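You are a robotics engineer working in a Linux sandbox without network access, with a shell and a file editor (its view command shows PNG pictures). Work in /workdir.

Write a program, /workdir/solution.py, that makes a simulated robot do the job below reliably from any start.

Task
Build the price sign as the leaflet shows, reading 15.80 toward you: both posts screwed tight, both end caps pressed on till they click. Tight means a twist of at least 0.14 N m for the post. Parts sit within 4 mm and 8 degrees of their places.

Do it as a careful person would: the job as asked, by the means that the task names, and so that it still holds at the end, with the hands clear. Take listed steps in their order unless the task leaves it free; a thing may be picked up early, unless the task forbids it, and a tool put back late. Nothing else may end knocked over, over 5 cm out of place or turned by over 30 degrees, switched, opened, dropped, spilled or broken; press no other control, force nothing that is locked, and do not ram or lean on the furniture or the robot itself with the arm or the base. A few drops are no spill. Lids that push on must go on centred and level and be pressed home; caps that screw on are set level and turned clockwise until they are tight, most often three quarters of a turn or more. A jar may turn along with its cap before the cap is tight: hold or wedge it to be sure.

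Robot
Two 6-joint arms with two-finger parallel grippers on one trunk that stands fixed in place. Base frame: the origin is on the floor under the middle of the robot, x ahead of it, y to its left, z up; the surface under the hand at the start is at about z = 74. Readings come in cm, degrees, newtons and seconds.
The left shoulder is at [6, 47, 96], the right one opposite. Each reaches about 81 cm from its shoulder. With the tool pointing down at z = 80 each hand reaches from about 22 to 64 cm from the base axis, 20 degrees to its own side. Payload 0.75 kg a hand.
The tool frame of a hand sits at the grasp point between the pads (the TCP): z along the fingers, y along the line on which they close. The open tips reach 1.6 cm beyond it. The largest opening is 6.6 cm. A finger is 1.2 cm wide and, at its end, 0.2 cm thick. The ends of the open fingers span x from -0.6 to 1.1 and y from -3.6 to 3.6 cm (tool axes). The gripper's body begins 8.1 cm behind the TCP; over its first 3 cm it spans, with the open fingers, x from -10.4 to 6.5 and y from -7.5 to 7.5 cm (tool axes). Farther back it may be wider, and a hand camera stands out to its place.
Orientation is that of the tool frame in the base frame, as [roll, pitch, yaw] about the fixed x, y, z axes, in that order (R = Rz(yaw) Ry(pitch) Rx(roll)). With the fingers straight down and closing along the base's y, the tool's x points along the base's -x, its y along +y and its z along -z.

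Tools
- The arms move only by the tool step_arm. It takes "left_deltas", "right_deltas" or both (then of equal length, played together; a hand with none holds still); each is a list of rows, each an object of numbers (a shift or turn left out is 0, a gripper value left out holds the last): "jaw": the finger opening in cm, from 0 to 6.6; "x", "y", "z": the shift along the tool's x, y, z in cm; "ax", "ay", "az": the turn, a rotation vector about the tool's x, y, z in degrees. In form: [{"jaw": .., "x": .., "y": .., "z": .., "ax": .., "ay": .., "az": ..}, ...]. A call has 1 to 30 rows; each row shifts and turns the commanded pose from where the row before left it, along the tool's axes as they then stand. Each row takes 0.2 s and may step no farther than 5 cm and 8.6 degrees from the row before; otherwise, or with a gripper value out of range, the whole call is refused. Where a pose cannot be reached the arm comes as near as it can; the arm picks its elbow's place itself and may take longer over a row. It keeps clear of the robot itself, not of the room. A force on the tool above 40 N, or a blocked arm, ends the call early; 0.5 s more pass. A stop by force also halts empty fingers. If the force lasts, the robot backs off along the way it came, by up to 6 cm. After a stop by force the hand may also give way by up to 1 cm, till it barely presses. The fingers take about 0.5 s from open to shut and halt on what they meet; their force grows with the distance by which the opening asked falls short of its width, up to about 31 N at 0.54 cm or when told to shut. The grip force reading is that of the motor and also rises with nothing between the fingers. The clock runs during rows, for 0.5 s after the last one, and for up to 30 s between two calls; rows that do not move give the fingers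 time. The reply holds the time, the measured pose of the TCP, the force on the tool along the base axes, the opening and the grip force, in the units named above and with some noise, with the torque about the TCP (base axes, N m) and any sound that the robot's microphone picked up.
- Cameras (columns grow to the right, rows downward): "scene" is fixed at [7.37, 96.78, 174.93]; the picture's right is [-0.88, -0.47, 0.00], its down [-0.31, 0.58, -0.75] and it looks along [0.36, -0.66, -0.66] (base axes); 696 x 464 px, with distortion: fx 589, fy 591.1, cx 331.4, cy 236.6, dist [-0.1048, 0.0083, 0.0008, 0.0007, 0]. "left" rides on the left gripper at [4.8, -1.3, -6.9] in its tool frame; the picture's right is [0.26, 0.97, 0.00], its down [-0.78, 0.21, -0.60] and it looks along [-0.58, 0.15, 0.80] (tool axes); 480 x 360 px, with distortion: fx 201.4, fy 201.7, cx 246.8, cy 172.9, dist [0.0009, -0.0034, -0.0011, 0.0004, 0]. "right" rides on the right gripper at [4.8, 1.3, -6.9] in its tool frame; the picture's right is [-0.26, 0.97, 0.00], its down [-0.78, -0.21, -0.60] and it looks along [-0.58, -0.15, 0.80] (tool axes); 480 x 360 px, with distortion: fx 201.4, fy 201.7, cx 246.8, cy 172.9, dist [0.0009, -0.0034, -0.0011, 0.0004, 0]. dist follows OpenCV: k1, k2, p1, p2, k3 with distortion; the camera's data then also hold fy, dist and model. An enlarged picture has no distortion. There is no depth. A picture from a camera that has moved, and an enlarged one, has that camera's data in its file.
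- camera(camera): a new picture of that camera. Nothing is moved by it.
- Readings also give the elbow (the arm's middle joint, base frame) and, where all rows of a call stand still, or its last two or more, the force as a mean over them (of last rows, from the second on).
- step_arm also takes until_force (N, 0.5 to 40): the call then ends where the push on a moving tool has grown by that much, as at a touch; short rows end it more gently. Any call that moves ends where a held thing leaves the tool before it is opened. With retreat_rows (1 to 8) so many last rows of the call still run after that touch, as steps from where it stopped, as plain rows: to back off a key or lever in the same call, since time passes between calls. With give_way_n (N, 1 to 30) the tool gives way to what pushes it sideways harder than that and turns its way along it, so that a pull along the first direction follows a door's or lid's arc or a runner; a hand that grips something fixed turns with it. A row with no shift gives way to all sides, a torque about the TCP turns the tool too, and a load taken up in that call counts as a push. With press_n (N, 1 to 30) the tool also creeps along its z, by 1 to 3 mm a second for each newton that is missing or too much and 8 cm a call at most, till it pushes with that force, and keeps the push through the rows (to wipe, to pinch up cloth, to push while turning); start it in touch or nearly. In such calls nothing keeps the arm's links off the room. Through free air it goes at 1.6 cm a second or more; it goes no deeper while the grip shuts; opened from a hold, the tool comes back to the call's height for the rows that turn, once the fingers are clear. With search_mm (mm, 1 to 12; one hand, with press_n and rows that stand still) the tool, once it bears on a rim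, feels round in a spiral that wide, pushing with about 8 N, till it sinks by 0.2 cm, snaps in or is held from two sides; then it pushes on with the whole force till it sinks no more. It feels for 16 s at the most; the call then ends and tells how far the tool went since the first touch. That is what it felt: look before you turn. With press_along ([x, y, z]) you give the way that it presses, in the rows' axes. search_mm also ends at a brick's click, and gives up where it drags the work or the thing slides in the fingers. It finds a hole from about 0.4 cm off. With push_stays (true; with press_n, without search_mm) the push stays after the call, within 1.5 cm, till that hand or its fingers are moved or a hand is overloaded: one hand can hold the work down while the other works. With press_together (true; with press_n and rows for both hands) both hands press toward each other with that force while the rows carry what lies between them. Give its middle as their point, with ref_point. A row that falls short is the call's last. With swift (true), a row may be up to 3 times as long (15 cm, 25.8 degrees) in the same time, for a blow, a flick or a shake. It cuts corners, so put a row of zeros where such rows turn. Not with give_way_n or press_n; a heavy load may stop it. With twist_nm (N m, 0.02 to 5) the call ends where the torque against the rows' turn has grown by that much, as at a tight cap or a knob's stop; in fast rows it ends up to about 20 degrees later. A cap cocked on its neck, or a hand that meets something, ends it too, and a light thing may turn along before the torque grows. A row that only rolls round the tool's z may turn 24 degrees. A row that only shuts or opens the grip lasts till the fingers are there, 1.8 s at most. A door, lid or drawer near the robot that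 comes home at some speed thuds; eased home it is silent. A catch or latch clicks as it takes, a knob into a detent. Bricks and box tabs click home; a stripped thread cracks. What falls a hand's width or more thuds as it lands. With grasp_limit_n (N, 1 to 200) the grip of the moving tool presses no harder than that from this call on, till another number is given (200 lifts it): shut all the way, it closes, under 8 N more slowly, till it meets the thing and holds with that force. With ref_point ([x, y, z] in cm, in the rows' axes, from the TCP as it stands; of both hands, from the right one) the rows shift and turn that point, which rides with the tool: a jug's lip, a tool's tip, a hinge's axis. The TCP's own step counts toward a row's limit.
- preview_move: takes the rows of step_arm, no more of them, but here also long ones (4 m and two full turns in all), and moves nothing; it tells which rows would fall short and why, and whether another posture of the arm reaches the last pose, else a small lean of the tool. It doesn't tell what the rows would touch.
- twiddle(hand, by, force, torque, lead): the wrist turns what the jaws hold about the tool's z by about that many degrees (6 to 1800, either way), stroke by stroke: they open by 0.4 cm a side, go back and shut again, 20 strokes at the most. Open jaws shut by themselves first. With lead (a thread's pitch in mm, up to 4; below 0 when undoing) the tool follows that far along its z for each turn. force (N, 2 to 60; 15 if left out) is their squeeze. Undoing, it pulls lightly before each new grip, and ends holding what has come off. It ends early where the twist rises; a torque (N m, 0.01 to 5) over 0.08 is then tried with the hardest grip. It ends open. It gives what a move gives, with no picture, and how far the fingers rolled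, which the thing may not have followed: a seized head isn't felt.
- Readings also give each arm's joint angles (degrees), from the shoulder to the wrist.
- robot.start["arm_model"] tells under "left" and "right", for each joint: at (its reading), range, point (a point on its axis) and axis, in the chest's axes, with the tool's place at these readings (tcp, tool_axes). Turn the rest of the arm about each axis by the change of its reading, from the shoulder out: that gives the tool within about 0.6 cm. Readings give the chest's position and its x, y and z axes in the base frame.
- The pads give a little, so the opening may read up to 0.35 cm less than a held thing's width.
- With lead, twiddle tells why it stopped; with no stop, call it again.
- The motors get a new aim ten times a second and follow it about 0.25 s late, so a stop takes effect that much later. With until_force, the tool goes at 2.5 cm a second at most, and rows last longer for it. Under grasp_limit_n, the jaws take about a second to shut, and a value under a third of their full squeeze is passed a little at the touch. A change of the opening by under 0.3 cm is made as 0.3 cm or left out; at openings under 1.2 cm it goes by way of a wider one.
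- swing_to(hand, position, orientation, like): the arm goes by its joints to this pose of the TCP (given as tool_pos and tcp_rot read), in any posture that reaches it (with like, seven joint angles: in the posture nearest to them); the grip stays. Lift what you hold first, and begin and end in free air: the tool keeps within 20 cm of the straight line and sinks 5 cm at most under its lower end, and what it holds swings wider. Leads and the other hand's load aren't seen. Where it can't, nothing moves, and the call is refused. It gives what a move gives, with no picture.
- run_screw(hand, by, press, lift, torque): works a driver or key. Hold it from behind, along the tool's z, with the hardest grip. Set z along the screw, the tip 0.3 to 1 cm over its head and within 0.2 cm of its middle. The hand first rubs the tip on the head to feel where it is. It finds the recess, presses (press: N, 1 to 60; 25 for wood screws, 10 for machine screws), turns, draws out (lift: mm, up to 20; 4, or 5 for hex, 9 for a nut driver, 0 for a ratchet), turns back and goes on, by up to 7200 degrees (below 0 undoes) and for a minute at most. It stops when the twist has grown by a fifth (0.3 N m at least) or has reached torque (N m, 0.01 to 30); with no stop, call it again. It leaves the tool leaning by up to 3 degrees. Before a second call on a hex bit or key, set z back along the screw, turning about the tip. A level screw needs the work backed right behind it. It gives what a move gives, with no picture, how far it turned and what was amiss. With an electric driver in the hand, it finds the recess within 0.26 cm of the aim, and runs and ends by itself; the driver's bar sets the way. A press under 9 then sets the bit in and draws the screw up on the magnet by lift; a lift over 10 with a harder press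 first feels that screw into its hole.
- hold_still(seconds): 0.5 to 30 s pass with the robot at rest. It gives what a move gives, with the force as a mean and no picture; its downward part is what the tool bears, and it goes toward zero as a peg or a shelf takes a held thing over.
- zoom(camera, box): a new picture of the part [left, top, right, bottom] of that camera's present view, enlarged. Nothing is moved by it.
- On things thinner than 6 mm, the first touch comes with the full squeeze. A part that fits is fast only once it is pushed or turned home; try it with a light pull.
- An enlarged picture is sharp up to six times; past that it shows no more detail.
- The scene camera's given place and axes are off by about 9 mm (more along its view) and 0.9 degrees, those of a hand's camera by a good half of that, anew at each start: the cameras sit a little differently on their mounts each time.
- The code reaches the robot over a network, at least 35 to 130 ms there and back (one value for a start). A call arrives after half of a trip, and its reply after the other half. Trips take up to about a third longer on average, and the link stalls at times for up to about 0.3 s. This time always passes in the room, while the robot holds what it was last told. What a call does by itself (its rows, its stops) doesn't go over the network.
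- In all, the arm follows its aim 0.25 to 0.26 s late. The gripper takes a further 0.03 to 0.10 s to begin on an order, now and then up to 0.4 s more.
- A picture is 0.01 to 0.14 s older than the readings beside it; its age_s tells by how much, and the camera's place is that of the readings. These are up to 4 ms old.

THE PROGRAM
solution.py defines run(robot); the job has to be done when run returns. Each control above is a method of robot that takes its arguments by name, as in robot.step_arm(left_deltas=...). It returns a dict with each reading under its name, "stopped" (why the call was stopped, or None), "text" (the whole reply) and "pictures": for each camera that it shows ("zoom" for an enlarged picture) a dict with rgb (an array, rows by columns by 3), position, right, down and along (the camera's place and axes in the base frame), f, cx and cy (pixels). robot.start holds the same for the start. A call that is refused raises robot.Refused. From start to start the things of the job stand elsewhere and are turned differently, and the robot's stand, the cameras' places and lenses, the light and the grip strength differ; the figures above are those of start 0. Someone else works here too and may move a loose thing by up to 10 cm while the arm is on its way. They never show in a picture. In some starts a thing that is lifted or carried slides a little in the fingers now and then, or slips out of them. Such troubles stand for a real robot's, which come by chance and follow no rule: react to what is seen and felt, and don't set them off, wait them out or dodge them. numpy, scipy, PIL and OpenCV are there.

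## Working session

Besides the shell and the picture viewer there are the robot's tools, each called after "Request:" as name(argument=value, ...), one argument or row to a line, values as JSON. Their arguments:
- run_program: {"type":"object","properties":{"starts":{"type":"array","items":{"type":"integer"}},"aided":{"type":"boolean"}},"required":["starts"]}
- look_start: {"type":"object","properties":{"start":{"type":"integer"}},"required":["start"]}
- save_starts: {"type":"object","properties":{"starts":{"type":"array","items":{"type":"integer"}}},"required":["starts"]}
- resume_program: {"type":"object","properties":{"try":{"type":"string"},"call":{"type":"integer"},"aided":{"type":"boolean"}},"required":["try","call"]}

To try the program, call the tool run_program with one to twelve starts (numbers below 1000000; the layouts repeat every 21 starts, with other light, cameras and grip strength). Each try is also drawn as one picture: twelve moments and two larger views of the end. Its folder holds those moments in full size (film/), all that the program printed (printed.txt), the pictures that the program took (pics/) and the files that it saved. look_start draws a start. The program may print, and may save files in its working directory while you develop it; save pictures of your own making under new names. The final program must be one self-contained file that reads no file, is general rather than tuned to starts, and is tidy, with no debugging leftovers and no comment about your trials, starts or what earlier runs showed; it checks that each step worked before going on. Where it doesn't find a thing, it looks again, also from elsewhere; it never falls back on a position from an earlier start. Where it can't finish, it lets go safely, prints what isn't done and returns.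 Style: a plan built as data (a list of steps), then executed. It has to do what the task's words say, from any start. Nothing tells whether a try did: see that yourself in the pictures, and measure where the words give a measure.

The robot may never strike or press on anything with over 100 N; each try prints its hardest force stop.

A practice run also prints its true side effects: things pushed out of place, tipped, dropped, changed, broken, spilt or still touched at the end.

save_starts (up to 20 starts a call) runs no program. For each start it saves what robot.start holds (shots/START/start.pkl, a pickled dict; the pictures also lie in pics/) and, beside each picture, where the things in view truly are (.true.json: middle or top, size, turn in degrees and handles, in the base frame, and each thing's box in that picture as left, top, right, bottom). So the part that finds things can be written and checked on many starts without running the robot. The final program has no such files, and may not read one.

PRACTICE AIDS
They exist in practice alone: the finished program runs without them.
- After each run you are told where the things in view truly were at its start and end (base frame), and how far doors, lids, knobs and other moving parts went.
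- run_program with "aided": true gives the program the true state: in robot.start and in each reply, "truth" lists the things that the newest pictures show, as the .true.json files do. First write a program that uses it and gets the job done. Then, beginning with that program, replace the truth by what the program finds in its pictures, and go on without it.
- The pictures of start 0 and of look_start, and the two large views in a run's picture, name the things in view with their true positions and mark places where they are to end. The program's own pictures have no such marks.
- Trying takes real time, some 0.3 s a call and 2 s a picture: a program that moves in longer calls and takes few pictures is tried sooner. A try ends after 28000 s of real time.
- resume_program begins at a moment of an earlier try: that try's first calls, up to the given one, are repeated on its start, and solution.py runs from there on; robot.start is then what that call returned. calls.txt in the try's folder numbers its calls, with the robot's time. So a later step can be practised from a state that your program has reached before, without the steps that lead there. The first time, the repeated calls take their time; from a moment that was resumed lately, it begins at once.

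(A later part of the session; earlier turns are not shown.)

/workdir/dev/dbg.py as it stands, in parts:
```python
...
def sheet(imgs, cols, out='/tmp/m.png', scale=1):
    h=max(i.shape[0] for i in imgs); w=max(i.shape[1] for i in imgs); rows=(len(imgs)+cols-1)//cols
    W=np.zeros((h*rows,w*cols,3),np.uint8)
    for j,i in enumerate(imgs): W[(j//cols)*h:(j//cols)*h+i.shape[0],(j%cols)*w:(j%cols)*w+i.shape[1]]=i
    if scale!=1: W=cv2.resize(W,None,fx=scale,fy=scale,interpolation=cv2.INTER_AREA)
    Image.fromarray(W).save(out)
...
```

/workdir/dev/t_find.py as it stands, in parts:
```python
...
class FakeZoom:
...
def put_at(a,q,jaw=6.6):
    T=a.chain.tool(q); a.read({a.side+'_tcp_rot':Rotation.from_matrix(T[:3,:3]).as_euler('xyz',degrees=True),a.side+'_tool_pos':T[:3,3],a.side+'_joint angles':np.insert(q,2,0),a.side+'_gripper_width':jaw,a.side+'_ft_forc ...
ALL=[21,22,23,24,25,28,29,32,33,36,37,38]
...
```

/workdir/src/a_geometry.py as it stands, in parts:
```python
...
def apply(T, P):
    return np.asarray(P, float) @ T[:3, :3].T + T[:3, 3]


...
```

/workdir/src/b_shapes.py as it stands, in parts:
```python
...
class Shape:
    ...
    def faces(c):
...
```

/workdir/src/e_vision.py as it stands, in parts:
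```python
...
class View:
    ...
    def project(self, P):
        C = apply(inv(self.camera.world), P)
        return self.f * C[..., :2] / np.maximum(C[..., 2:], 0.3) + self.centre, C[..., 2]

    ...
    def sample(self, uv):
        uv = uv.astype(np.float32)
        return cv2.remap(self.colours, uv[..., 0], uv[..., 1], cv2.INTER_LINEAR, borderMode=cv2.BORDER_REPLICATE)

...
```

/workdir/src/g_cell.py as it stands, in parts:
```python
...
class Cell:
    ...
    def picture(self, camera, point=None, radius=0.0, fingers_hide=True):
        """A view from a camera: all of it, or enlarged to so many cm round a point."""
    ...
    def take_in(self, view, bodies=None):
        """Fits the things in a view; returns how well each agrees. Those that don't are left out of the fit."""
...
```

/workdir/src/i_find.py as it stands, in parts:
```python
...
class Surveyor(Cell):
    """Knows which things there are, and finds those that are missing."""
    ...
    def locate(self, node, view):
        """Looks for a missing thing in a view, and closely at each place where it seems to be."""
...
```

```bash
cd /workdir; cat src/j_skills.py src/k_job.py
```

```text
from h_grasps import *
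# ---------------------------------------------------------------- handling the parts

Place = namedtuple('Place', 'parent T depth rest', defaults=[0.0])
IN_HAND = slack((0.1, 0.01, 0.1), (0.2, 1.5, 0.2))


class Lost(Trouble):
    """A part is not where it was believed to be."""

    def __init__(self, part):
        super().__init__(f'the {part.name} is not where it was')
        self.part = part


class Handler(Cell):
    """Picks parts up, puts them down and seats them."""

    def calibrate(self, arm, landmarks):
        """Shows an arm's camera its own fingers, and known things from several sides."""
        self.park(self.other(arm))
        landmarks = sorted(landmarks, key=lambda body: np.linalg.norm(body.middle - arm.chain.shoulder))[:3]
        taken = []
        for body, distance in zip(itertools.cycle(landmarks), (34, 28, 24, 22, 22, 22)):
            q, lean = self.vantages(arm, body.middle, distance)
            if not len(q):
                continue
            novelty = np.linalg.norm((q[:, None] - taken) * (1, 1, 1, 0.7, 0.7, 0.5), axis=2).min(1) if taken else -np.abs(q[:, 5])
            taken.append(q[np.argmax(novelty - lean)])
            self.go(arm, taken[-1], OPEN)
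            if len(taken) == 1:
                for jaw in (4.0, OPEN):
                    arm.grip(jaw)
                    fit(self.belief, self.picture(arm.camera, apply(arm.tool.world, TIP), 2 + jaw / 4, False), arm.tips, [])
            self.look(arm.camera)
            arm.margin = max(arm.margin - 1, 2)
        arm.margin = 0.0

    def confirm(self, view, part, spread, axes=None):
        """Finds a part in a view, allowing for ever larger shifts; returns how well it then agrees."""
        before, best, kept = self.belief.save(), -1.0, None
        for k in (1, 4, 12):
            self.belief.restore(before)
            self.belief.loosen(part, k * spread, axes)
            mark = self.take_in(view).get(part, 0.0)
            if kept is None or mark > max(best + 0.1, 0.5):
                best, kept = mark, self.belief.save()
            if best > 0.7:
                break
        self.belief.restore(kept)
        return best

    def check_lying(self, arm, part, point=None, radius=0.0):
        view = self.picture(arm.camera, point, radius)
        spread = slack(0.1, 1.0) * ON_TABLE if part.parent is None else slack(0.02, 0.4)
        if self.confirm(view, part, spread, pose(part.middle)) < 0.45:
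            raise Lost(part)

    def check_held(self, arm, point=None, radius=0.0):
        part = arm.held
        if arm.jaw < arm.grip_width - 0.3:
            arm.held = None
            raise Lost(part)
        if self.confirm(self.picture(arm.camera, point, radius), part, IN_HAND, arm.tool.world) < 0.35:
            raise Trouble(f'the {part.name} has shifted in the fingers')

    def pick(self, part, move):
        arm, kind = move.arm, part.kind

        def tool(back):
            return part.world @ move.tool @ pose(-back * Z)

        self.park(self.other(arm))
        self.go(arm, arm.solve(tool(BACK_OFF)), move.opening)
        self.check_lying(arm, part)
        arm.glide(tool(1.8))
        self.check_lying(arm, part, tool(0)[:3, 3], 5)
        arm.glide(tool(0))
        arm.settle(tool(0), 0.12, 0.12)
        skew = apart(move.tool, kind.tools[move.grasp])[1]
        arm.grip(0)
        log('   jaw', arm.jaw, kind.widths[move.grasp], 'lean', angle(arm.tool.world[:3, 2], -Z), 'skew', skew)
        if not -0.45 < arm.jaw - kind.widths[move.grasp] < 0.25 + skew / 30:
            self.withdraw(arm, move.opening)
            raise Lost(part)
        arm.held, arm.grip_width = part, min(arm.jaw, kind.widths[move.grasp])
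        self.belief.attach(part, arm.tool)
        part.T = part.T @ move.tool @ inv(kind.tools[move.grasp])
        self.belief.loosen(part, slack((0.03 + skew / 100, 0.3, 0.03 + skew / 100), (4, 0.5 + skew / 10, 4)), arm.tool.world)
        self.belief.constrain(part, arm.tool, arm.tool.world @ inv(kind.tools[move.grasp]), arm.tool.world,
                              slack((np.inf, 0.03, np.inf), (0.5, np.inf, 0.5)))
        arm.glide(pose(RISE * Z) @ arm.tool.world)
        self.check_held(arm)

    def withdraw(self, arm, opening):
        """Opens the fingers and draws them back."""
        arm.grip(min(opening, OPEN))
        for way in (arm.tool.world @ pose(-BACK_OFF * Z), pose(BACK_OFF * Z) @ arm.tool.world):
            if joint_room(arm.line(way)).min() > -4:
                return arm.glide(way)

    def let_go(self, arm, T, parent, spread):
        """Leaves the held part, which is to come to rest at T, and looks at it."""
        part, arm.held = arm.held, None
        self.belief.attach(part, parent)
        self.belief.loosen(part, slack(0.3, 3))
        self.belief.constrain(part, parent, T, pose(part.middle), spread)
        self.withdraw(arm, arm.grip_width + GAP + 0.2)
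        self.check_lying(arm, part)

    def bring_over(self, arm, goal, height):
        """Takes the held part to so high over its goal, which is a function; returns the tool's pose by height."""
        def above(h):
            return pose(h * Z) @ goal() @ inv(arm.held.T)

        if joint_room(arm.solve(np.array([above(RISE), above(0)]))).min() < -3:
            raise Trouble(f'the {arm.held.name} cannot be brought there as it is held')
        self.go(arm, arm.solve(above(RISE + 0.5)))
        self.check_held(arm)
        arm.glide(above(height))
        return above

    def put(self, arm, spot):
        """Sets the held part down on the table."""
        above = self.bring_over(arm, lambda: spot, 1.0)
        self.check_held(arm)
        arm.glide(above(0.3))
        arm.settle(above(0.3), 0.2, 0.3)
        arm.glide(above(-0.3))
        spot = pose((arm.held.middle - apply(spot, arm.held.shape.middle)) * (1, 1, 0)) @ spot
        self.let_go(arm, spot, None, slack((0.3, 0.3, 0.005), (0.05, 0.05, 5)))

    def press(self, arm, force, **options):
        """Pushes straight down with the tool; returns the reply."""
        reply = arm.step([{}] * 8, press_n=force, press_along=(-Z @ arm.tool.world[:3, :3]).tolist(), **options)
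        arm.anchor()
        return reply

    def sink(self, arm, drop):
        """Lowers the tool by so many cm, or until it is held up."""
        start = arm.tool.world
        for step in np.linspace(0, drop, int(drop / 0.55) + 2)[1:]:
            arm.nudge(pose(-step * Z) @ start, 1.0)
            if start[2, 3] - arm.tool.at[2] < step - 0.55:
                break

    def lower(self, arm, place, spin):
        """Guides the held part into its place, feeling for it if it catches."""
        part = arm.held

        def goal():
            return place.parent.world @ place.T @ spin

        def height():
            return part.at[2] - goal()[2, 3] - place.rest

        def seated():
            self.check_held(arm)
            log('   at', twist(inv(goal()) @ part.world) * [1, 1, 1, 57, 57, 57], arm.force)
            return height() < 0.25

        above = self.bring_over(arm, goal, place.depth + 1.0)
        mouth, span = goal()[:3, 3] + place.depth * Z, np.linalg.norm(part.shape.high - part.shape.low)
        for _ in range(4):
            self.look(self.scene, mouth, 5 + span / 2)
            self.check_held(arm, mouth, 4 + span / 4)
            arm.settle(above(place.depth + 0.6), 0.1, 0.25, 2)
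            self.check_held(arm, mouth, 4 + span / 4)
            arm.settle(pose(DEV.pop() if DEV else (0, 0, 0)) @ above(place.depth + 0.3), 0.06, 0.25, 3)
            self.sink(arm, height() + 0.3)
            if seated():
                return
            self.press(arm, 7, search_mm=3)
            if seated():
                return
            arm.glide(pose((place.depth + 1.0 - height() - place.rest) * Z) @ arm.tool.world)
        raise Trouble(f'the {part.name} does not go into its place')


DEV = []
# ---------------------------------------------------------------- drawing the base within reach

WORK = pose((38, 3, TABLE)) @ turn(Z, -90)
FRICTION_RADIUS, STUD_OPENING = 10.0, 1.9


def towed(T, stud, shift):
    """The poses through which the base slides when one of its studs is drawn along a straight line."""
    poses, count = [T], int(np.linalg.norm(shift) / 0.7) + 1
    for _ in range(count):
        along, across = (shift @ poses[-1][:3, :2]) / count
        across /= 1 + (STUD_X / FRICTION_RADIUS) ** 2
        half = turn(Z, np.degrees(stud[0] * across / FRICTION_RADIUS ** 2) / 2)
        poses.append(poses[-1] @ half @ pose((along, across, 0)) @ half)
    return poses


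def stud_grips(point, way):
    """Tool poses that pinch a stud at a point so that a pad, and not friction, draws it that way; and their costs."""
    off, flip, slope, tilt = np.array(list(itertools.product((0, -12, 12, -24, 24), (0, 180), (0, -12, 12, -24, 24),
                                                             range(-50, 60, 10))), float).T
    R = turn(Z, np.degrees(np.arctan2(way[1], way[0])) + off + flip - 90) @ turn(X, slope) @ turn(Y, tilt) @ DOWN
    lift = 0.15 + 1.0 * np.abs(R[:, 2, 1]) + 0.55 * np.abs(R[:, 2, 0])
    tips = point + lift[:, None] * Z + 0.5 * R[:, :3, 2] * (1, 1, 0)
    return pose(tips) @ R @ pose(-TIP), (off / 16) ** 2 + (slope / 13) ** 2 + (tilt / 35) ** 2


def next_pull(cell, base, failed):
    """The pull on a stud that takes the base nearest to where the work is done: arm, stud, tool pose and shift."""
    table, goal = cell.table, apply(WORK, STUDS)
    room = np.minimum(table.from_outlines(cell.outlines(base)), table.from_edge())
    least = min(1.5, table.at(room, apply(base.world, BASE.skin)).min())

    def miss(T):
        return np.linalg.norm(apply(T, STUDS) - goal) + 0.25 * max(apart(T, WORK)[1] - 25, 0)

    options = []
    for (stud, target), swerve, share in itertools.product(zip(STUDS, goal), (0, -20, 20, -45, 45), (1, 0.75, 0.5, 0.3, 0.15)):
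        shift = apply(turn(Z, swerve), target - apply(base.world, stud))
        shift *= share * min(1, 14 / np.linalg.norm(shift))
        poses = towed(base.world, stud, shift)
        if miss(poses[-1]) < miss(base.world) - 0.3 and min(table.at(room, apply(T, BASE.skin)).min() for T in poses) >= least:
            options.append((miss(poses[-1]), stud, shift))
    best = (np.inf, None)
    for left, stud, shift in sorted(options, key=lambda option: option[0]):
        tools, costs = stud_grips(apply(base.world, stud), shift)
        path = np.array([pose(s * shift) @ tools for s in np.linspace(0, 1, 6)] + [tools @ pose(-BACK_OFF * Z)])
        for arm in cell.arms if left < best[0] else ():
            q = arm.solve(path)
            room_left = joint_room(q).min(0)
            outward = unit(shift) @ unit((tools[0, :3, 3] - arm.chain.shoulder) * (1, 1, 0))
            effort = 5 * max(outward + 0.3, 0) + 5 * failed.count((arm, stud[0]))
            total = np.where(room_left > 0, left + effort + 1.5 * costs + 6 / (room_left.clip(0) + 1.5) + 6 * (45 / q[0, :, 2]) ** 2, np.inf)
            for k in np.argsort(total)[:25]:
                if total[k] < best[0] and cell.clearance(arm, q[:, k], STUD_OPENING, skip=[base, *cell.other(arm).bodies]).min() > 0.6:
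                    best = (total[k], (arm, stud, tools[k], shift))
    if best[1] is None:
        raise Trouble('no way is found to draw the base nearer')
    return best[1]
from j_skills import *
# ---------------------------------------------------------------- the job

PRICE, PITCH = '15.80', 0.125
Step = namedtuple('Step', 'title action arguments')
FROM_ABOVE = (KINDS['post'].tools[:, 2, 2] < -0.999) & (KINDS['post'].tools[:, 2, 3] > 7)


class Builder(Handler):
    """The steps of the job."""

    def lane(self):
        """The part of the table over which the base has yet to slide, and where the sign is built."""
        return [np.vstack([apply(T, BASE.skin) for T in (self.base.world, WORK)])]

    def in_lane(self, part):
        P = apply(part.world, part.shape.skin)
        return part.parent is None and self.table.at(self.table.from_outlines(self.lane()), P).min() < berth(P)

    def stage(self, part, end, clear):
        """Moves a part over the table until one move takes it to one of the grasps end; returns that move."""
        for _ in range(5):
            start = grasps_now(self, part)
            direct, in_way = best_move(self, part.kind, start, end), clear and self.in_lane(part)
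            if direct.cost < 7 and not in_way:
                return direct
            cost, spot, move = best_stop(self, part, start, end, self.lane() if clear else [])
            if direct.cost <= cost and np.isfinite(direct.cost) and not in_way:
                return direct
            if move is None:
                break
            self.pick(part, move)
            self.put(move.arm, spot @ move.spin)
        raise Trouble(f'no way is found to bring the {part.name} to its place')

    def make_ready(self, part, T):
        """Clears a part out of the base's lane, to where it can be taken to the pose T on the base."""
        self.stage(part, grasps_at(self, part, WORK @ T, FROM_ABOVE if part.shape is POST else True, False), True)

    def pull(self, arm, stud, tool, shift):
        """Pinches a stud and draws it along, the command leading by as much as the arm gives."""
        base = self.base
        tool = inv(base.world) @ tool
        self.park(self.other(arm))
        self.go(arm, arm.solve(base.world @ tool @ pose(-BACK_OFF * Z)), STUD_OPENING)
        self.check_lying(arm, base)
        arm.glide(base.world @ tool @ pose(-1.8 * Z))
        self.check_lying(arm, base, apply(base.world, stud), 6)
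        arm.glide(base.world @ tool)
        arm.settle(base.world @ tool, 0.15, 0.1)
        arm.grip(0)
        start, gripped, count = base.world, arm.tool.world, int(np.linalg.norm(shift) / 3.5) + 1
        out = (gripped[:3, 3] - arm.chain.shoulder) * (1, 1, 0)
        radial, sideways = unit(shift) @ unit(out), np.cross(Z, out) / 32
        lead = (unit(shift) @ sideways) * sideways + radial * (1.1 * unit(out) + 0.5 * Z) + 0.1 * Z
        moved = np.zeros(3)
        try:
            for goal in np.arange(1, count + 1)[:, None] / count * shift:
                if 0.45 < arm.jaw < 1.3:
                    arm.glide(pose(goal + lead) @ gripped, 0.4)
                    moved = arm.tool.at - gripped[:3, 3]
                    lead = np.clip(lead + 0.7 * (goal - moved), (-5, -5, -0.8), (5, 5, 0.6))
                    log('   drag', moved - goal, lead, arm.force, arm.jaw)
        except Trouble:
            moved = arm.tool.at - gripped[:3, 3]
        base.T = towed(start, stud, moved * (1, 1, 0))[-1]
        self.belief.loosen(base, slack(0.3, 2.0) * ON_TABLE)
        arm.anchor()
        self.withdraw(arm, STUD_OPENING)
        predicted = base.world
        self.check_lying(arm, base)
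        log('  pull', arm.side, stud[0], shift, 'pred err', twist(inv(predicted) @ base.world) * [1, 1, 1, 57, 57, 57], base.at, heading(base.world))

    def draw_base(self):
        failed = []
        for pulls in range(14):
            distance, turned = apart(self.base.world, WORK)
            if distance < 2 + pulls / 6 and turned < 3 + pulls / 3:
                return
            before, (arm, stud, tool, shift) = self.base.world, next_pull(self, self.base, failed)
            self.pull(arm, stud, tool, shift)
            failed = failed + [(arm, stud[0])] if apart(before, self.base.world)[0] < 0.5 else []
        raise Trouble('the base could not be drawn within reach')

    def fetch(self, part, place):
        end = grasps_at(self, part, place.parent.world @ place.T, FROM_ABOVE if part.shape is POST else True)
        move = self.stage(part, end, False)
        self.pick(part, move)
        return move

    def seat(self, part, place):
        move = self.fetch(part, place)
        if part.name in ('tile5', 'tile8'): DEV.append((0.25, 0, 0) if part.name == 'tile5' else (0, 0.3, 0))
        self.lower(move.arm, place, move.spin)
        return move

    def plan(self):
        base, frame = self.base, self.frame
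        posts = [(part, Place(base, pose(stud), 1.1, 0.5)) for part, stud in zip(self.posts, STUDS)]
        caps = [(part, Place(frame, pose((s * PIN_X, 0, UPRIGHT_TOP + RAIL_TOP)), 1.2, 0.4)) for part, s in zip(self.caps, (-1, 1))]
        tiles = [(self.tiles[sign], Place(frame, pose((x, 0, BEAM_TOP)), 1.4)) for sign, x in zip(PRICE, SLOT_X)]
        framing = frame, Place(base, pose((BASE_TOP + POST_TOP) * Z), 1.6)
        railing = self.rail, Place(frame, pose(UPRIGHT_TOP * Z), 2.6)
        offer = self.card, Place(frame, pose((UPRIGHT_TOP + RAIL_TOP) * Z), 1.4)
        return ([Step(f'make the {part.name} ready', self.make_ready, (part, place.T if place.parent is base else framing[1].T @ place.T))
                 for part, place in caps + posts + [framing, railing]]
                + [Step('draw the base within reach', self.draw_base, ())]
                + [Step('screw a post tight', self.screw, job) for job in posts]
                + [Step(f'seat the {job[0].name}', self.insert, job) for job in [framing, *tiles, railing]]
                + [Step('press an end cap on', self.press_on, job) for job in caps]
                + [Step('seat the offer card', self.insert, offer)])

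    def insert(self, part, place):
        move = self.seat(part, place)
        self.let_go(move.arm, place.parent.world @ place.T @ move.spin, place.parent, slack((0.05, 0.03, 0.01), (0.5, 0.1, 0.3)))

    def stroke(self, arm, post, squeeze, count, resisted):
        """Grips a post on its stud and turns it by up to count times 30 degrees; returns whether it resisted."""
        arm.grip(0, grasp_limit_n=squeeze)
        rise, twists = post.T[2, 3] - BASE_TOP, [0.0, 0.0]
        while len(twists) < count + 2 and arm.jaw > 2 and not (rise < 0.12 and min(twists[-2:]) > resisted):
            reply = arm.step([{'az': 15, 'z': PITCH / 24}] * 2)
            twists.append(reply[arm.side + '_torque'][2])
            rise -= PITCH / 12
        log('   stroke h %.2f' % (post.T[2, 3] - BASE_TOP), arm.jaw, twists[2:], arm.q[5].round(), arm.force)
        arm.grip(3.6, grasp_limit_n=200)
        post.T = pose((BASE_TOP + max(rise, 0) - post.T[2, 3]) * Z) @ post.T
        return min(twists[-2:]) > resisted

    def wind_back(self, arm, post):
        """Centres the open fingers on a post with the wrist wound back; returns how high the post stands."""
        arm.anchor()
        q = arm.solve(pose(post.at + 7.6 * Z) @ turn(Z, np.arange(0, 360, 5.0)) @ DOWN)
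        q = q[np.abs(q[:, 5] - 155 * arm.chain.sign).argmin()]
        arm.follow([q])
        self.confirm(self.picture(arm.camera), post, slack((0, 0, 0.1)))
        arm.settle(pose(post.at + 7.6 * Z, arm.frames(q)[2][:3, :3]), 0.1, 0.2)
        return post.T[2, 3] - BASE_TOP

    def screw(self, part, place):
        """Sets a post on its stud and turns it until it is down and the fingers slip on it in a firm grip."""
        move = self.seat(part, place)
        arm, seat = move.arm, place.parent.world @ place.T
        self.belief.attach(part, place.parent)
        self.belief.loosen(part, slack(0.3, 3))
        self.belief.constrain(part, place.parent, seat @ move.spin, seat, slack((0.02, 0.02, np.inf), (0.3, 0.3, np.inf)))
        arm.held = None
        arm.grip(3.6)
        snug = False
        for _ in range(12):
            height = self.wind_back(arm, part)
            if snug and height < 0.15 and self.stroke(arm, part, 22, 3, 0.2):
                break
            if not snug:
                snug = self.stroke(arm, part, 15, 10, 0.16) or height < 0.06
        log('   final h', self.wind_back(arm, part))
        self.withdraw(arm, 3.6)

    def press_on(self, part, place):
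        move = self.seat(part, place)
        arm, goal = move.arm, lambda: place.parent.world @ place.T @ move.spin
        for force in (8, 14, 20, 26):
            reply = self.press(arm, force)
            self.check_held(arm)
            log('   pressed', force, twist(inv(goal()) @ part.world) * [1, 1, 1, 57, 57, 57], twist(self.frame.T) * [1, 1, 1, 57, 57, 57], list(reply))
            if 'click' in reply['text']:
                break
        self.let_go(arm, goal(), place.parent, slack((0.03, 0.03, 0.2), (0.5, 0.5, 5)))
        log('   cap', part.T[:3, 3])
```

```bash
cd /workdir; cat dev/drive.py dev/dbg.py dev/t_find.py dev/find_all.sh dev/fake.py dev/t_plan.py; cat solution.py
```

```text
from exp import *
from k_job import *
import glob, traceback
def begin(robot):
    c=Builder(robot); n,L=which_layout(robot); from_truth(c,L)
    c.things.remove(c.leaflet)
    for arm in c.arms: arm.anchor()
    for arm in c.arms: c.park(arm)
    v=c.picture(c.scene); c.take_in(v); c.table.note(v)
    for arm in c.arms: c.calibrate(arm,[c.base,c.rack,c.frame,c.rail]); log('qerr',arm.linkage.errors,'cam',arm.camera.T[:3,3])
    c.posts.sort(key=lambda p:-p.at[1]); c.caps.sort(key=lambda p:-p.at[1])
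    return c
def drive(robot,state=None,until=99,trace=True):
    robot=Spy(robot); instrument(Cell)
    if trace: trace_moves()
    if state: c=load_state(glob.glob('/workdir/runs/%s*/%s.pkl'%state)[0],robot)
    else: c=begin(robot); c.k=0; save_state(c,'s0')
    try:
        for step in c.plan()[c.k:until]:
            log('##',c.k,step.title)
            for attempt in range(3):
                try: step.action(*step.arguments); break
                except Trouble as t:
                    if 'left the tool' not in str(t): raise
                    for arm in c.arms:
                        if arm.held:
                            part,arm.held=arm.held,None; W=part.world; W[2,3]=TABLE; W=pose(W[:3,3])@turn(Z,heading(W))
                            c.belief.pin(part,W,None,slack(1,5)*ON_TABLE); arm.grip(4.4); c.check_lying(arm,part)
            c.k+=1; save_state(c,f's{c.k}')
        for a in c.arms: c.park(a)
        robot.camera(camera='scene')
        for t in robot.truth: log(t['name'],t['centre'],t['yaw'],t['tilt'],t['foot_top_z'])
    except SystemExit: save_state(c,'exit')
    except Trouble: log(traceback.format_exc()[-500:]); save_state(c,'exit')
    return c
"""development helpers: logging, overlays, truth"""
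import sys, pickle, os, time
sys.path.insert(0,'/workdir/src')
from g_cell import *
from PIL import Image
np.set_printoptions(precision=2,suppress=True,linewidth=200)
LOG=[None]
def log(*a):
    if LOG[0] is None: LOG[0]=open('log.txt','a')
    print(*a,file=LOG[0],flush=True)
def overlay(view, bodies, others=None, k=2, gain=190):
    img=np.clip((view.raw.clip(0)**0.75)*gain,0,255).astype(np.uint8)
    img=cv2.resize(img,None,fx=k,fy=k,interpolation=cv2.INTER_CUBIC)
    if view.blind.any():
        cs,_=cv2.findContours(cv2.resize(view.blind,None,fx=k,fy=k,interpolation=cv2.INTER_NEAREST),cv2.RETR_LIST,cv2.CHAIN_APPROX_SIMPLE)
        cv2.drawContours(img,cs,-1,(90,90,255),1)
    bodies=[b for b in bodies if view.shows(b)]
    for b in bodies:
        p=Edges(view,b,bodies if others is None else others,gap=5,most=2000)
        for uv,o in zip(p.uv,p.outer):
            x,y=(uv+0.5)*k-0.5
            cv2.circle(img,(int(round(x*8)),int(round(y*8))),8,(0,255,0) if o else (0,255,255),-1,cv2.LINE_AA,3)
    return img
def sheet(imgs, cols, out='/tmp/m.png', scale=1):
    h=max(i.shape[0] for i in imgs); w=max(i.shape[1] for i in imgs); rows=(len(imgs)+cols-1)//cols
    W=np.zeros((h*rows,w*cols,3),np.uint8)
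    for j,i in enumerate(imgs): W[(j//cols)*h:(j//cols)*h+i.shape[0],(j%cols)*w:(j%cols)*w+i.shape[1]]=i
    if scale!=1: W=cv2.resize(W,None,fx=scale,fy=scale,interpolation=cv2.INTER_AREA)
    Image.fromarray(W).save(out)
class Spy:
    """wraps the robot: counts calls, keeps the last reply"""
    def __init__(s,robot): s.robot=robot; s.start=robot.start; s.Refused=robot.Refused; s.n=0; s.last=robot.start; s.truth={}
    def __getattr__(s,name):
        f=getattr(s.robot,name)
        def g(**kw):
            s.n+=1; r=f(**kw); s.last=r
            if r.get('truth'): s.truth=r['truth']
            if r.get('stopped') or name in ('twiddle',) or 'press_n' in kw or 'heard' in r.get('text','') or r.get('sound'):
                log(f'  [{s.n} {name}]', {k:v for k,v in kw.items() if 'deltas' not in k}, (r.get('stopped') or '')[:90], '|', [l for l in r['text'].split('\n') if not l.startswith(('left','right','chest','stopped'))])
            return r
        return g
NV=[0]
def instrument(cls):
    old=cls.take_in
    def take_in(self,view,bodies=None):
        t=time.time(); marks=old(self,view,bodies); NV[0]+=1
        os.makedirs('v',exist_ok=True)
        Image.fromarray(overlay(view,self.things,k=1)).save(f'v/{NV[0]:03d}.jpg',quality=90)
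        log(f'  v{NV[0]:03d} [{self.robot.n}] {view.camera.name} f{view.f:.0f} %.1fs'%(time.time()-t),' '.join(f'{b.name}:{m:.2f}' for b,m in marks.items() if m<0.75 or b.parent in [a.tool for a in self.arms]),'(%d)'%len(marks))
        return marks
    cls.take_in=take_in

import builtins; builtins.log=log
def save_state(c,name):
    r=c.robot; n=r.n; c.robot=None
    for a in c.arms: a.robot=None
    import io
    class P(pickle.Pickler):
        def persistent_id(self,o): return SHARED.get(id(o))
    with open(f'{name}.pkl','wb') as f: P(f).dump((n,c))
    c.robot=r
    for a in c.arms: a.robot=r
    log(f'== saved {name} at call {n}')
def shared():
    import h_grasps as H
    d={k:v for k,v in vars(H).items() if isinstance(v,H.Shape)}; d.update({'K'+k:v for k,v in H.KINDS.items()}); return d
class _S(dict):
    def get(s,i):
        if not s: s.update({id(v):k for k,v in shared().items()})
        return dict.get(s,i)
SHARED=_S()
def load_state(path,robot=None):
    d=shared()
    class U(pickle.Unpickler):
        def persistent_load(self,k): return d[k]
    n,c=U(open(path,'rb')).load(); c.robot=robot
    for a in c.arms: a.robot=robot
    if robot is not None: robot.n=n
    return c
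def trace_moves():
    old=Arm.nudge
    def nudge(s,T,*a):
        b=s.tool.at-T[:3,3]; old(s,T,*a); log(f'     nudge [{s.robot.n}]',b,'->',s.tool.at-T[:3,3],'%.1f deg'%apart(T,s.tool.world)[1],'F',s.force)
    Arm.nudge=nudge
    og=Arm.glide
    def glide(s,T,*a):
        og(s,T,*a); log(f'     glide [{s.robot.n}]',s.tool.at-T[:3,3],'%.1f deg'%apart(T,s.tool.world)[1],'F',s.force)
    Arm.glide=glide
from t_plan import *
from i_find import *
import builtins
class FakeZoom:
    def __init__(s,n):
        d=pickle.load(open(f'/workdir/runs/033_start{n}/data.pkl','rb')); s.start=dict(d['start']); s.start.update({k:v for k,v in d['parked'].items() if k.startswith(('left','right'))})
        s.hands=d['start']; s.n=0; F=s.full=d['full']; s.lens=d['start']['pictures']['scene']; k=3.5; h,w=F['rgb'].shape[:2]
        s.K=np.array([[F['f']*k,0,(F['cx']+.5)*k-.5],[0,F['f']*k,(F['cy']+.5)*k-.5],[0,0,1]]); big=cv2.resize(F['rgb'],None,fx=k,fy=k,interpolation=cv2.INTER_CUBIC).astype(np.float32); ref=big.copy()
        for z in d['zooms']:
            H=s.K@np.linalg.inv(np.array([[z['f'],0,z['cx']],[0,z['f'],z['cy']],[0,0,1]])); size=big.shape[1::-1]
            im=cv2.warpPerspective(z['rgb'].astype(np.float32),H,size,flags=cv2.INTER_CUBIC); m=cv2.erode(cv2.warpPerspective(np.ones((h,w),np.uint8),H,size),np.ones((9,9)))>0
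            qs=np.linspace(0,100,21)
            for ch in range(3): big[...,ch][m]=np.interp(im[...,ch][m],np.percentile(im[...,ch][m],qs)+qs*1e-4,np.percentile(ref[...,ch][m],qs))
        s.big=big.clip(0,255).astype(np.uint8)
    def zoom(s,camera,box):
        if box[2]-box[0]>690: return {'pictures':{'zoom':s.full}}
        p=s.lens; K=np.array([[p['f'],0,p['cx']],[0,p.get('fy',p['f']),p['cy']],[0,0,1]]); D=np.array(p['dist']); h,w=p['rgb'].shape[:2]
        c=cv2.undistortPoints(np.array([[[(box[0]+box[2])/2,(box[1]+box[3])/2]]]),K,D)[0,0]; f=min(p['f']*w/(box[2]-box[0])*0.95,s.K[0,0])
        K2=np.array([[f,0,w/2-f*c[0]],[0,f,h/2-f*c[1]],[0,0,1]])
        return {'pictures':{'zoom':dict(rgb=cv2.warpPerspective(s.big,K2@np.linalg.inv(s.K),(w,h),flags=cv2.INTER_CUBIC),f=f,cx=K2[0,2],cy=K2[1,2])}}
def put_at(a,q,jaw=6.6):
    T=a.chain.tool(q); a.read({a.side+'_tcp_rot':Rotation.from_matrix(T[:3,:3]).as_euler('xyz',degrees=True),a.side+'_tool_pos':T[:3,3],a.side+'_joint angles':np.insert(q,2,0),a.side+'_gripper_width':jaw,a.side+'_ft_force':[0,0,0]})
ALL=[21,22,23,24,25,28,29,32,33,36,37,38]
def errors(c,L):
    card=np.array(L['offer card'][0]['centre']); b=card+[-4,30,0]; out=[]
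    T={'base':[(b,-90)],'rack':[(b+[-5,30,0],-90)],'card stand':[(card,-90)]}
    for k,n in(('frame','sign frame'),('rail','top rail'),('post','post'),('cap','end cap')): T[k]=[(np.array(t['centre']),t['yaw']) for t in L[n]]
    off=c.base.middle[:2]-b[:2] if c.base in c.things else 0
    for t in c.everything:
        if t.name in T:
            if t in c.missing: out.append('-'+t.name); continue
            p,y=min(T[t.name],key=lambda e:np.linalg.norm(e[0][:2]-t.middle[:2])); d=np.linalg.norm(t.middle[:2]-p[:2]-off)
            h=np.degrees(np.arctan2(t.world[1,2],t.world[0,2])) if t.name=='post' else heading(t.world); m={'rail':180,'cap':1e-3}.get(t.name,360); a=(h-y+m/2)%m-m/2
            up=angle(t.world[:3,2],Z)
            if d>1.5 or abs(a)>5 or abs(up-(90 if t.name=='post' else 0))>5: out.append('%s WRONG %.1fcm %.0fdeg up%.0f'%(t.name,d,a,up))
    return out
if __name__=='__main__':
  ims=[]
  for n in list(map(int,sys.argv[1:])) or ALL:
    lines=[]; builtins.log=lambda *a: lines.append(' '.join(map(str,a)))
    r=FakeZoom(n); c=Surveyor(r); [put_at(a,PARK) for a in c.arms]; t=time.time(); c.search(c.scene)
    print(n,'%.0fs'%(time.time()-t),errors(c,layout(n%21)),'leaflet' if c.leaflet in c.missing else '')
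    if os.environ.get('V'): print('\n'.join(lines))
    im=overlay(c.picture(c.scene),c.things,k=1); cv2.putText(im,str(n),(5,30),0,1,(0,255,0),2); ims.append(im)
  sheet(ims[:6],2)
cd /workdir; (V=1 timeout 570 python3 dev/t_find.py 21 22 23 24 25 28 > /tmp/a.txt 2>&1 &  V=1 timeout 570 python3 dev/t_find.py 29 32 33 36 37 38 > /tmp/b.txt 2>&1; wait); cat /tmp/a.txt /tmp/b.txt > /tmp/ab.txt; grep -v "^ " /tmp/ab.txt
from exp import *
from h_grasps import *
class Fake:
    def __init__(s,n): s.start=pickle.load(open(f'/workdir/shots/{n}/start.pkl','rb')); s.n=0
from fake import *
import sys
def sview(c,r):
    p=r.start['pictures']['scene']; K=np.array([[p['f'],0,p['cx']],[0,p.get('fy',p['f']),p['cy']],[0,0,1]])
    K2=K.copy(); K2[1,1]=p['f']; rgb=cv2.undistort(p['rgb'],K,np.array(p['dist']),None,K2)
    return View(rgb/table_colour(rgb),p['f'],(p['cx'],p['cy']),c.scene)
if __name__=='__main__':
  for n in map(int,sys.argv[1:]):
    r=Fake(n); c=Cell(r); from_truth(c,layout(n)); c.table.note(sview(c,r))
    W=pose((38,3,TABLE))@turn(Z,-90); zone=np.vstack([apply(T,BASE.skin) for T in (W,c.base.world)])
    print(n,end=':')
    posts=sorted(c.posts,key=lambda p:-p.at[1]); caps=sorted(c.caps,key=lambda p:-p.at[1])
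    k=KINDS['post']; top=(k.tools[:,2,2]<-0.999)&(k.tools[:,2,3]>7)
    jobs=[(posts[0],(-9,0,1.2),top),(posts[1],(9,0,1.2),top),(caps[0],(-13.5,0,19),True),(caps[1],(13.5,0,19),True),(c.frame,(0,0,9.2),True),(c.rail,(0,0,17.6),True),(c.card,(0,0,19),True)]
    jobs+=[(c.tiles[k],(x,0,11.2),True) for k,x in zip('15.80',SLOT_X)]
    c.table.known[(c.table.points[...,0]>23)&(c.table.points[...,0]<80)&(np.abs(c.table.points[...,1])<58)]=1
    for part,p,among in jobs:
        end=grasps_at(c,part,W@pose(p),among,False); out=[]; t=time.time()
        for hop in range(4):
            try: start=grasps_now(c,part)
            except Trouble: out.append('UNREACHABLE'); break
            m=best_move(c,part.kind,start,end); sk=lambda m: ' sk%.0f'%apart(m.tool,part.kind.tools[m.grasp])[1] if m and apart(m.tool,part.kind.tools[m.grasp])[1]>1 else ''
            inzone=c.table.at(c.table.from_outlines([zone]),apply(part.world,part.shape.skin)).min()<berth(apply(part.world,part.shape.skin)) and part.parent is None
            if m.cost<12 and not inzone: out.append('%s%.1f%s'%(m.arm.side[0],m.cost,sk(m))); break
            tot,spot,m=best_stop(c,part,start,end,[zone])
            if spot is None: out.append('FAIL %.1f'%start.costs.min()); break
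            part.T=spot@m.spin; part.parent=None
            out.append('%s%.1f%s(%.0f,%.0f,t%.0f)'%(m.arm.side[0],m.cost,sk(m),*part.middle[:2],angle(part.T[:3,2],Z)))
        print(' '+part.name,' '.join(out),'%.0fs'%(time.time()-t) if time.time()-t>5 else '',end=';')
    print()
import sys; sys.path.insert(0,'/workdir/dev')
from dbg import *
def run(robot):
    c=Cell(robot)
    for arm in c.arms: arm.anchor()
    for arm in c.arms: c.park(arm)
    out={'start':robot.start,'zooms':[]}
    r=robot.camera(camera='scene'); out['parked']=r
    out['full']=robot.zoom(camera='scene',box=[0,0,696,464])['pictures']['zoom']
    p=r['pictures']['scene']; G=np.array([(x,y,77) for x in range(26,76,4) for y in range(-48,56,4)],float)
    C=apply(inv(c.scene.T),G); uv=p['f']*C[:,:2]/C[:,2:]+(p['cx'],p['cy'])
    for i in range(4):
        for j in range(4):
            box=[i*165.5,j*110,i*165.5+199,j*110+133]
            if ((uv>box[:2])&(uv<box[2:])).all(1).any(): out['zooms'].append(robot.zoom(camera='scene',box=box)['pictures']['zoom'])
    pickle.dump(out,open('data.pkl','wb'))
```

```bash
cd /workdir; cat dev/exp.py dev/layouts.py; python3 dev/layouts.py; ls runs | tail -20; ls start0/pics
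```

```text
from dbg import *
from layouts import layout
from h_grasps import *
def which_layout(robot):
    fr=[t for t in robot.start['truth'] if t['name'] in('sign frame','top rail')]
    for n in range(20):
        L=layout(n)
        if all(np.abs(np.array(L[t['name']][0]['centre'])-t['centre']).max()<0.3 for t in fr): return n,L
def from_truth(c,L):
    def add(name,shape,T,parent=None,sp=slack(0.1,0.5)*ON_TABLE):
        kind=[k for k in KINDS.values() if k.shape is shape]
        n=Part(name,kind[0]) if kind else Node(name,T,shape,parent); n.T,n.parent=T,parent; c.things.append(n); setattr(c,name,n)
        if sp is not None: c.belief.add(n,sp)
        return n
    at=lambda p,yaw: pose((p[0],p[1],TABLE))@turn(Z,yaw)
    card=np.array(L['offer card'][0]['centre']); b=card+[-4,30,0]; tight=slack(0.02,0.05)*ON_TABLE
    base=add('base',BASE,at(b,-90),sp=tight)
    c.studs=[add('stud',STUD,pose((s*STUD_X,0,BASE_TOP)),base,None) for s in(-1,1)]
    rack=add('rack',RACK,at(b+[-5,30,0],-90),sp=tight)
    c.tiles={k:add('tile'+k,TILE,pose((x,y,RACK_TOP)),rack,slack((.03,.03,0),(0.5,0,0.3))) for k,(x,y) in zip('83.10569',RACK_SLOTS)}
    stand=add('stand',STAND,at(card,-90),sp=tight); add('card',CARD,pose((0,0,STAND_TOP)),stand,slack((.03,.05,0),(1.5,0,0.3))); add('flash',FLASH,pose(),c.card,None)
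    for name,key,sh in(('frame','sign frame',FRAME),('rail','top rail',RAIL)): add(name,sh,at(L[key][0]['centre'],L[key][0]['yaw']))
    c.caps=[add('cap',CAP,at(t['centre'],0)) for t in L['end cap']]
    c.posts=[add('post',POST,at(t['centre'],t['yaw'])@pose((-4.8,0,1.25))@turn(Y,90),sp=slack((0,.1,.1),(0.5,0,0))) for t in L['post']]
    add('leaflet',LEAFLET,at(b+[11,40,0],-98),sp=None)
def vantage(c,arm,point,dist,roll,tilt=(0,0)):
    """a posture whose camera sees point from dist away"""
    best=None
    out=unit(np.r_[(point-arm.chain.shoulder)[:2],0]); az=np.degrees(np.arctan2(out[1],out[0]))
    for lean in range(0,70,5):
        R=turn(np.cross(out,Z),lean+tilt[0])@turn(out,tilt[1])@turn(Z,az+roll)@DOWN
        cam=R@arm.camera.T; T=pose(point-cam[:3,3]-dist*(cam[:3,:3]@unit([0,-0.42,1])))@R
        q=arm.solve(T)
        if joint_room(q)>4 and c.clearance(arm,q,OPEN)[0]>2: return q
def calibrate(c,arm,points,save=None):
    for i,(dist,roll,tilt) in enumerate(((36,0,(0,0)),(28,80,(0,15)),(28,-80,(10,-15)),(22,150,(-10,0)),(22,0,(25,0)),(22,-140,(0,10)))):
        q=vantage(c,arm,points[i%len(points)],dist,roll,tilt)
        if q is None: log('no vantage',i); continue
        c.go(arm,q,OPEN); bodies=[b for b in c.things if b.name not in('leaflet','card','stand')]
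        if i==0:
            for w in (6.6,2.0):
                arm.grip(w); v=c.picture(arm.camera,apply(arm.tool.world,TIP),2.0+w/4,fingers_hide=False)
                m=fit(c.belief,v,arm.tips,arm.fingers[:0]); log('tips',w,list(m.values()),twist(arm.camera.T)[:3])
                Image.fromarray(overlay(v,arm.tips,k=1)).save(f'tips_{arm.side}{w}.png')
            arm.grip(OPEN)
        c.look(arm.camera,bodies=bodies)
        log('  q err',arm.linkage.errors[:6],'cam',arm.camera.T[:3,3],'play',twist(arm.tool.T)*[1,1,1,57,57,57],'doubt',c.belief.doubt(arm.tool,c.base)*[1,1,1,57,57,57])
def keep(c,view,store,tag):
    store.append(dict(tag=tag,raw=view.raw.astype(np.float16),f=view.f,centre=view.centre,T=view.camera.world,blind=view.blind,things=[(b.name,b.world) for b in c.things]))
LAG=[]
def watch_lag():
    old=Arm.follow
    def follow(s,w,*a,**k):
        q0=s.q; p=old(s,w,*a,**k); LAG.append((s.side,q0,np.array(p),s.aim.copy(),s.q.copy(),s.held is not None)); return p
    Arm.follow=follow
import json,glob
def layout(n):
    out={}
    for f in glob.glob(f'/workdir/shots/{n}/pics/*.true.json'):
        for t in json.load(open(f))['things']:
            L=out.setdefault(t['name'],[])
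            if not any(u['centre']==t['centre'] for u in L): L.append(t)
    return out
if __name__=='__main__':
    names={}
    for n in range(20):
        L=layout(n); f=lambda k:' '.join('(%.0f,%.0f,%d)'%(t['centre'][0],t['centre'][1],t['yaw']) for t in L.get(k,[]))
        print(n,'card',f('offer card')[:-5],'F',f('sign frame'),'R',f('top rail'),'P',f('post'),'C',f('end cap'))
        for k,v in L.items(): names[k]=v[0]
    for k,v in names.items(): print(k,v['centre'],v['size'],v['yaw'],v['tilt'],v['foot_top_z'])
0 card (64,-25 F (50,-29,-86) R (57,-29,-96) P (44,12,-101) (70,-23,-74) C (39,9,-174) (40,-13,108)
1 card (69,-20 F (49,-20,-68) R (60,-21,-85) P (46,44,-129) (50,2,-15) C (48,22,-46) (54,16,63)
2 card (69,-20 F (46,-30,-92) R (41,-8,-16) P (49,23,-95) (52,10,-91) C (55,20,157) (46,9,-51)
3 card (64,-35 F (36,-26,89) R (53,-38,101) P (39,10,97) (71,-19,44) C (46,13,-104) (50,-6,53)
4 card (59,-20 F (42,-8,-7) R (47,-33,-95) P (42,44,-59) (40,-21,-103) C (44,17,-119) (33,16,-36)
5 card (64,-25 F (54,-31,-78) R (31,-10,79) P (45,17,160) (43,5,-19) C (51,11,6) (49,-5,-111)
6 card (69,-20 F (36,-11,-63) R (54,-20,-73) P (42,25,-158) (54,7,122) C (50,21,-98) (42,9,-180)
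7 card (64,-20 F (35,-21,130) R (57,-26,-84) P (37,35,116) (48,-1,-25) C (71,24,-52) (47,14,52)
8 card (69,-20 F (55,-23,-84) R (63,-25,-92) P (47,39,-149) (44,-11,47) C (50,14,15) (57,4,-163)
9 card (59,-20 F (50,-27,89) R (32,-26,-75) P (43,23,-178) (38,16,10) C (39,37,-96) (46,4,-113)
10 card (64,-25 F (50,-25,-88) R (58,-25,100) P (32,17,114) (38,-10,55) C (44,9,26) (47,-5,51)
11 card (69,-20 F (57,-16,-90) R (61,-25,-89) P (69,32,82) (38,-17,-71) C (48,24,-43) (44,2,-168)
12 card (69,-20 F (52,-23,-90) R (61,-21,-76) P (56,11,-113) (41,-1,-127) C (39,34,-50) (47,-22,-80)
13 card (59,-20 F (34,-18,90) R (53,-24,-93) P (39,16,173) (43,-7,138) C (40,32,-167) (32,9,-67)
14 card (69,-20 F (50,-23,94) R (61,-23,-88) P (38,43,50) (48,3,63) C (48,17,159) (56,18,27)
15 card (59,-20 F (38,-24,-103) R (47,-21,-92) P (70,13,42) (35,6,10) C (40,19,157) (37,11,-16)
16 card (64,-35 F (35,-26,159) R (58,-43,87) P (59,12,176) (42,-1,-120) C (70,12,81) (47,-15,-7)
17 card (64,-25 F (42,-25,-64) R (57,-34,-97) P (65,39,-60) (40,0,37) C (44,22,56) (49,-9,60)
18 card (59,-15 F (29,-13,-98) R (54,-20,-91) P (40,13,-51) (25,4,-117) C (45,23,-2) (47,-5,160)
19 card (59,-15 F (33,-12,-153) R (51,-21,-94) P (34,32,58) (34,11,84) C (42,14,-156) (45,7,-118)
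sign frame [32.9, -12.3, 79.5] [29.0, 2.8, 11.1] -153.0 0 [74.0, 85.1]
figure one tile [46.5, 36.9, 77.6] [3.6, 1.0, 6.2] -90.0 0 [74.5, 80.7]
figure five tile [53.5, 47.7, 77.6] [3.6, 1.0, 6.2] -90.0 0 [74.5, 80.7]
point tile [46.5, 42.3, 77.6] [3.6, 1.0, 6.2] -90.0 0 [74.5, 80.7]
figure eight tile [46.5, 53.1, 77.6] [3.6, 1.0, 6.2] -90.0 0 [74.5, 80.7]
figure zero tile [53.5, 53.1, 77.6] [3.6, 1.0, 6.2] -90.0 0 [74.5, 80.7]
top rail [50.8, -20.8, 75.4] [29.4, 2.8, 2.8] -94.0 0 [74.0, 76.8]
offer card [59.0, -15.0, 78.1] [18.0, 0.5, 7.5] -90.0 0 [74.4, 81.9]
post [34.3, 32.2, 75.2] [2.5, 2.5, 9.6] 58.0 90 [74.0, 76.5]
end cap [42.5, 14.2, 75.1] [2.2, 2.2, 2.2] -156.0 0 [74.0, 76.2]
figure nine tile [53.5, 36.9, 77.6] [3.6, 1.0, 6.2] -90.0 0 [74.5, 80.7]
figure three tile [46.5, 47.7, 77.6] [3.6, 1.0, 6.2] -90.0 0 [74.5, 80.7]
figure six tile [53.5, 42.3, 77.6] [3.6, 1.0, 6.2] -90.0 0 [74.5, 80.7]
sign base [55.0, 15.0, 75.2] [27.0, 10.0, 2.5] -90.0 0 [74.0, 76.5]
028_start5
028_start6
029_start6
030_start5
030_start6
031_start5
032_start10
032_start13
033_start21
033_start22
033_start23
033_start24
033_start25
033_start28
033_start29
033_start32
033_start33
033_start36
033_start37
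033_start38
000_left.json
000_left.png
000_right.json
000_right.png
000_scene.json
000_scene.png
```

View /workdir/start0/pics/000_scene.png

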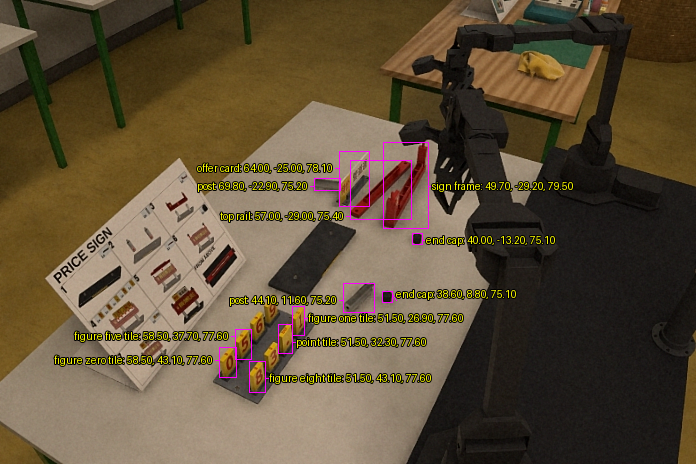

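```bash
cd /workdir; cat > dev/t_glyph.py <<'EOF'
from t_find import *
def face(view,tile,side=-1,k=20):
    xs,zs=np.meshgrid(np.arange(-1.8,1.8,1/k),np.arange(6.2,0,-1/k))
    P=apply(tile.world,np.stack([xs,np.full_like(xs,0.5*side),zs],-1))
    return view.sample(view.project(P)[0])
if __name__=='__main__':
  ims=[]; store={}
  for n in ALL:
    builtins.log=lambda *a: None
    r=FakeZoom(n); c=Surveyor(r); [put_at(a,PARK) for a in c.arms]
    v=c.picture(c.scene); c.locate(c.rack,v)
    v=c.picture(c.scene,c.rack.middle+2*Z,13); c.take_in(v)
    store[n]=[face(v,t) for t in c.racked]
    ims+=[np.clip(f*200,0,255).astype(np.uint8) for f in store[n]]
  pickle.dump(store,open('/tmp/faces.pkl','wb'))
  sheet(ims[:64],16)
EOF
rm -f /tmp/m.png; time python3 dev/t_glyph.py
```

```text
real	0m33.073s
user	0m43.064s
sys	0m2.367s
```

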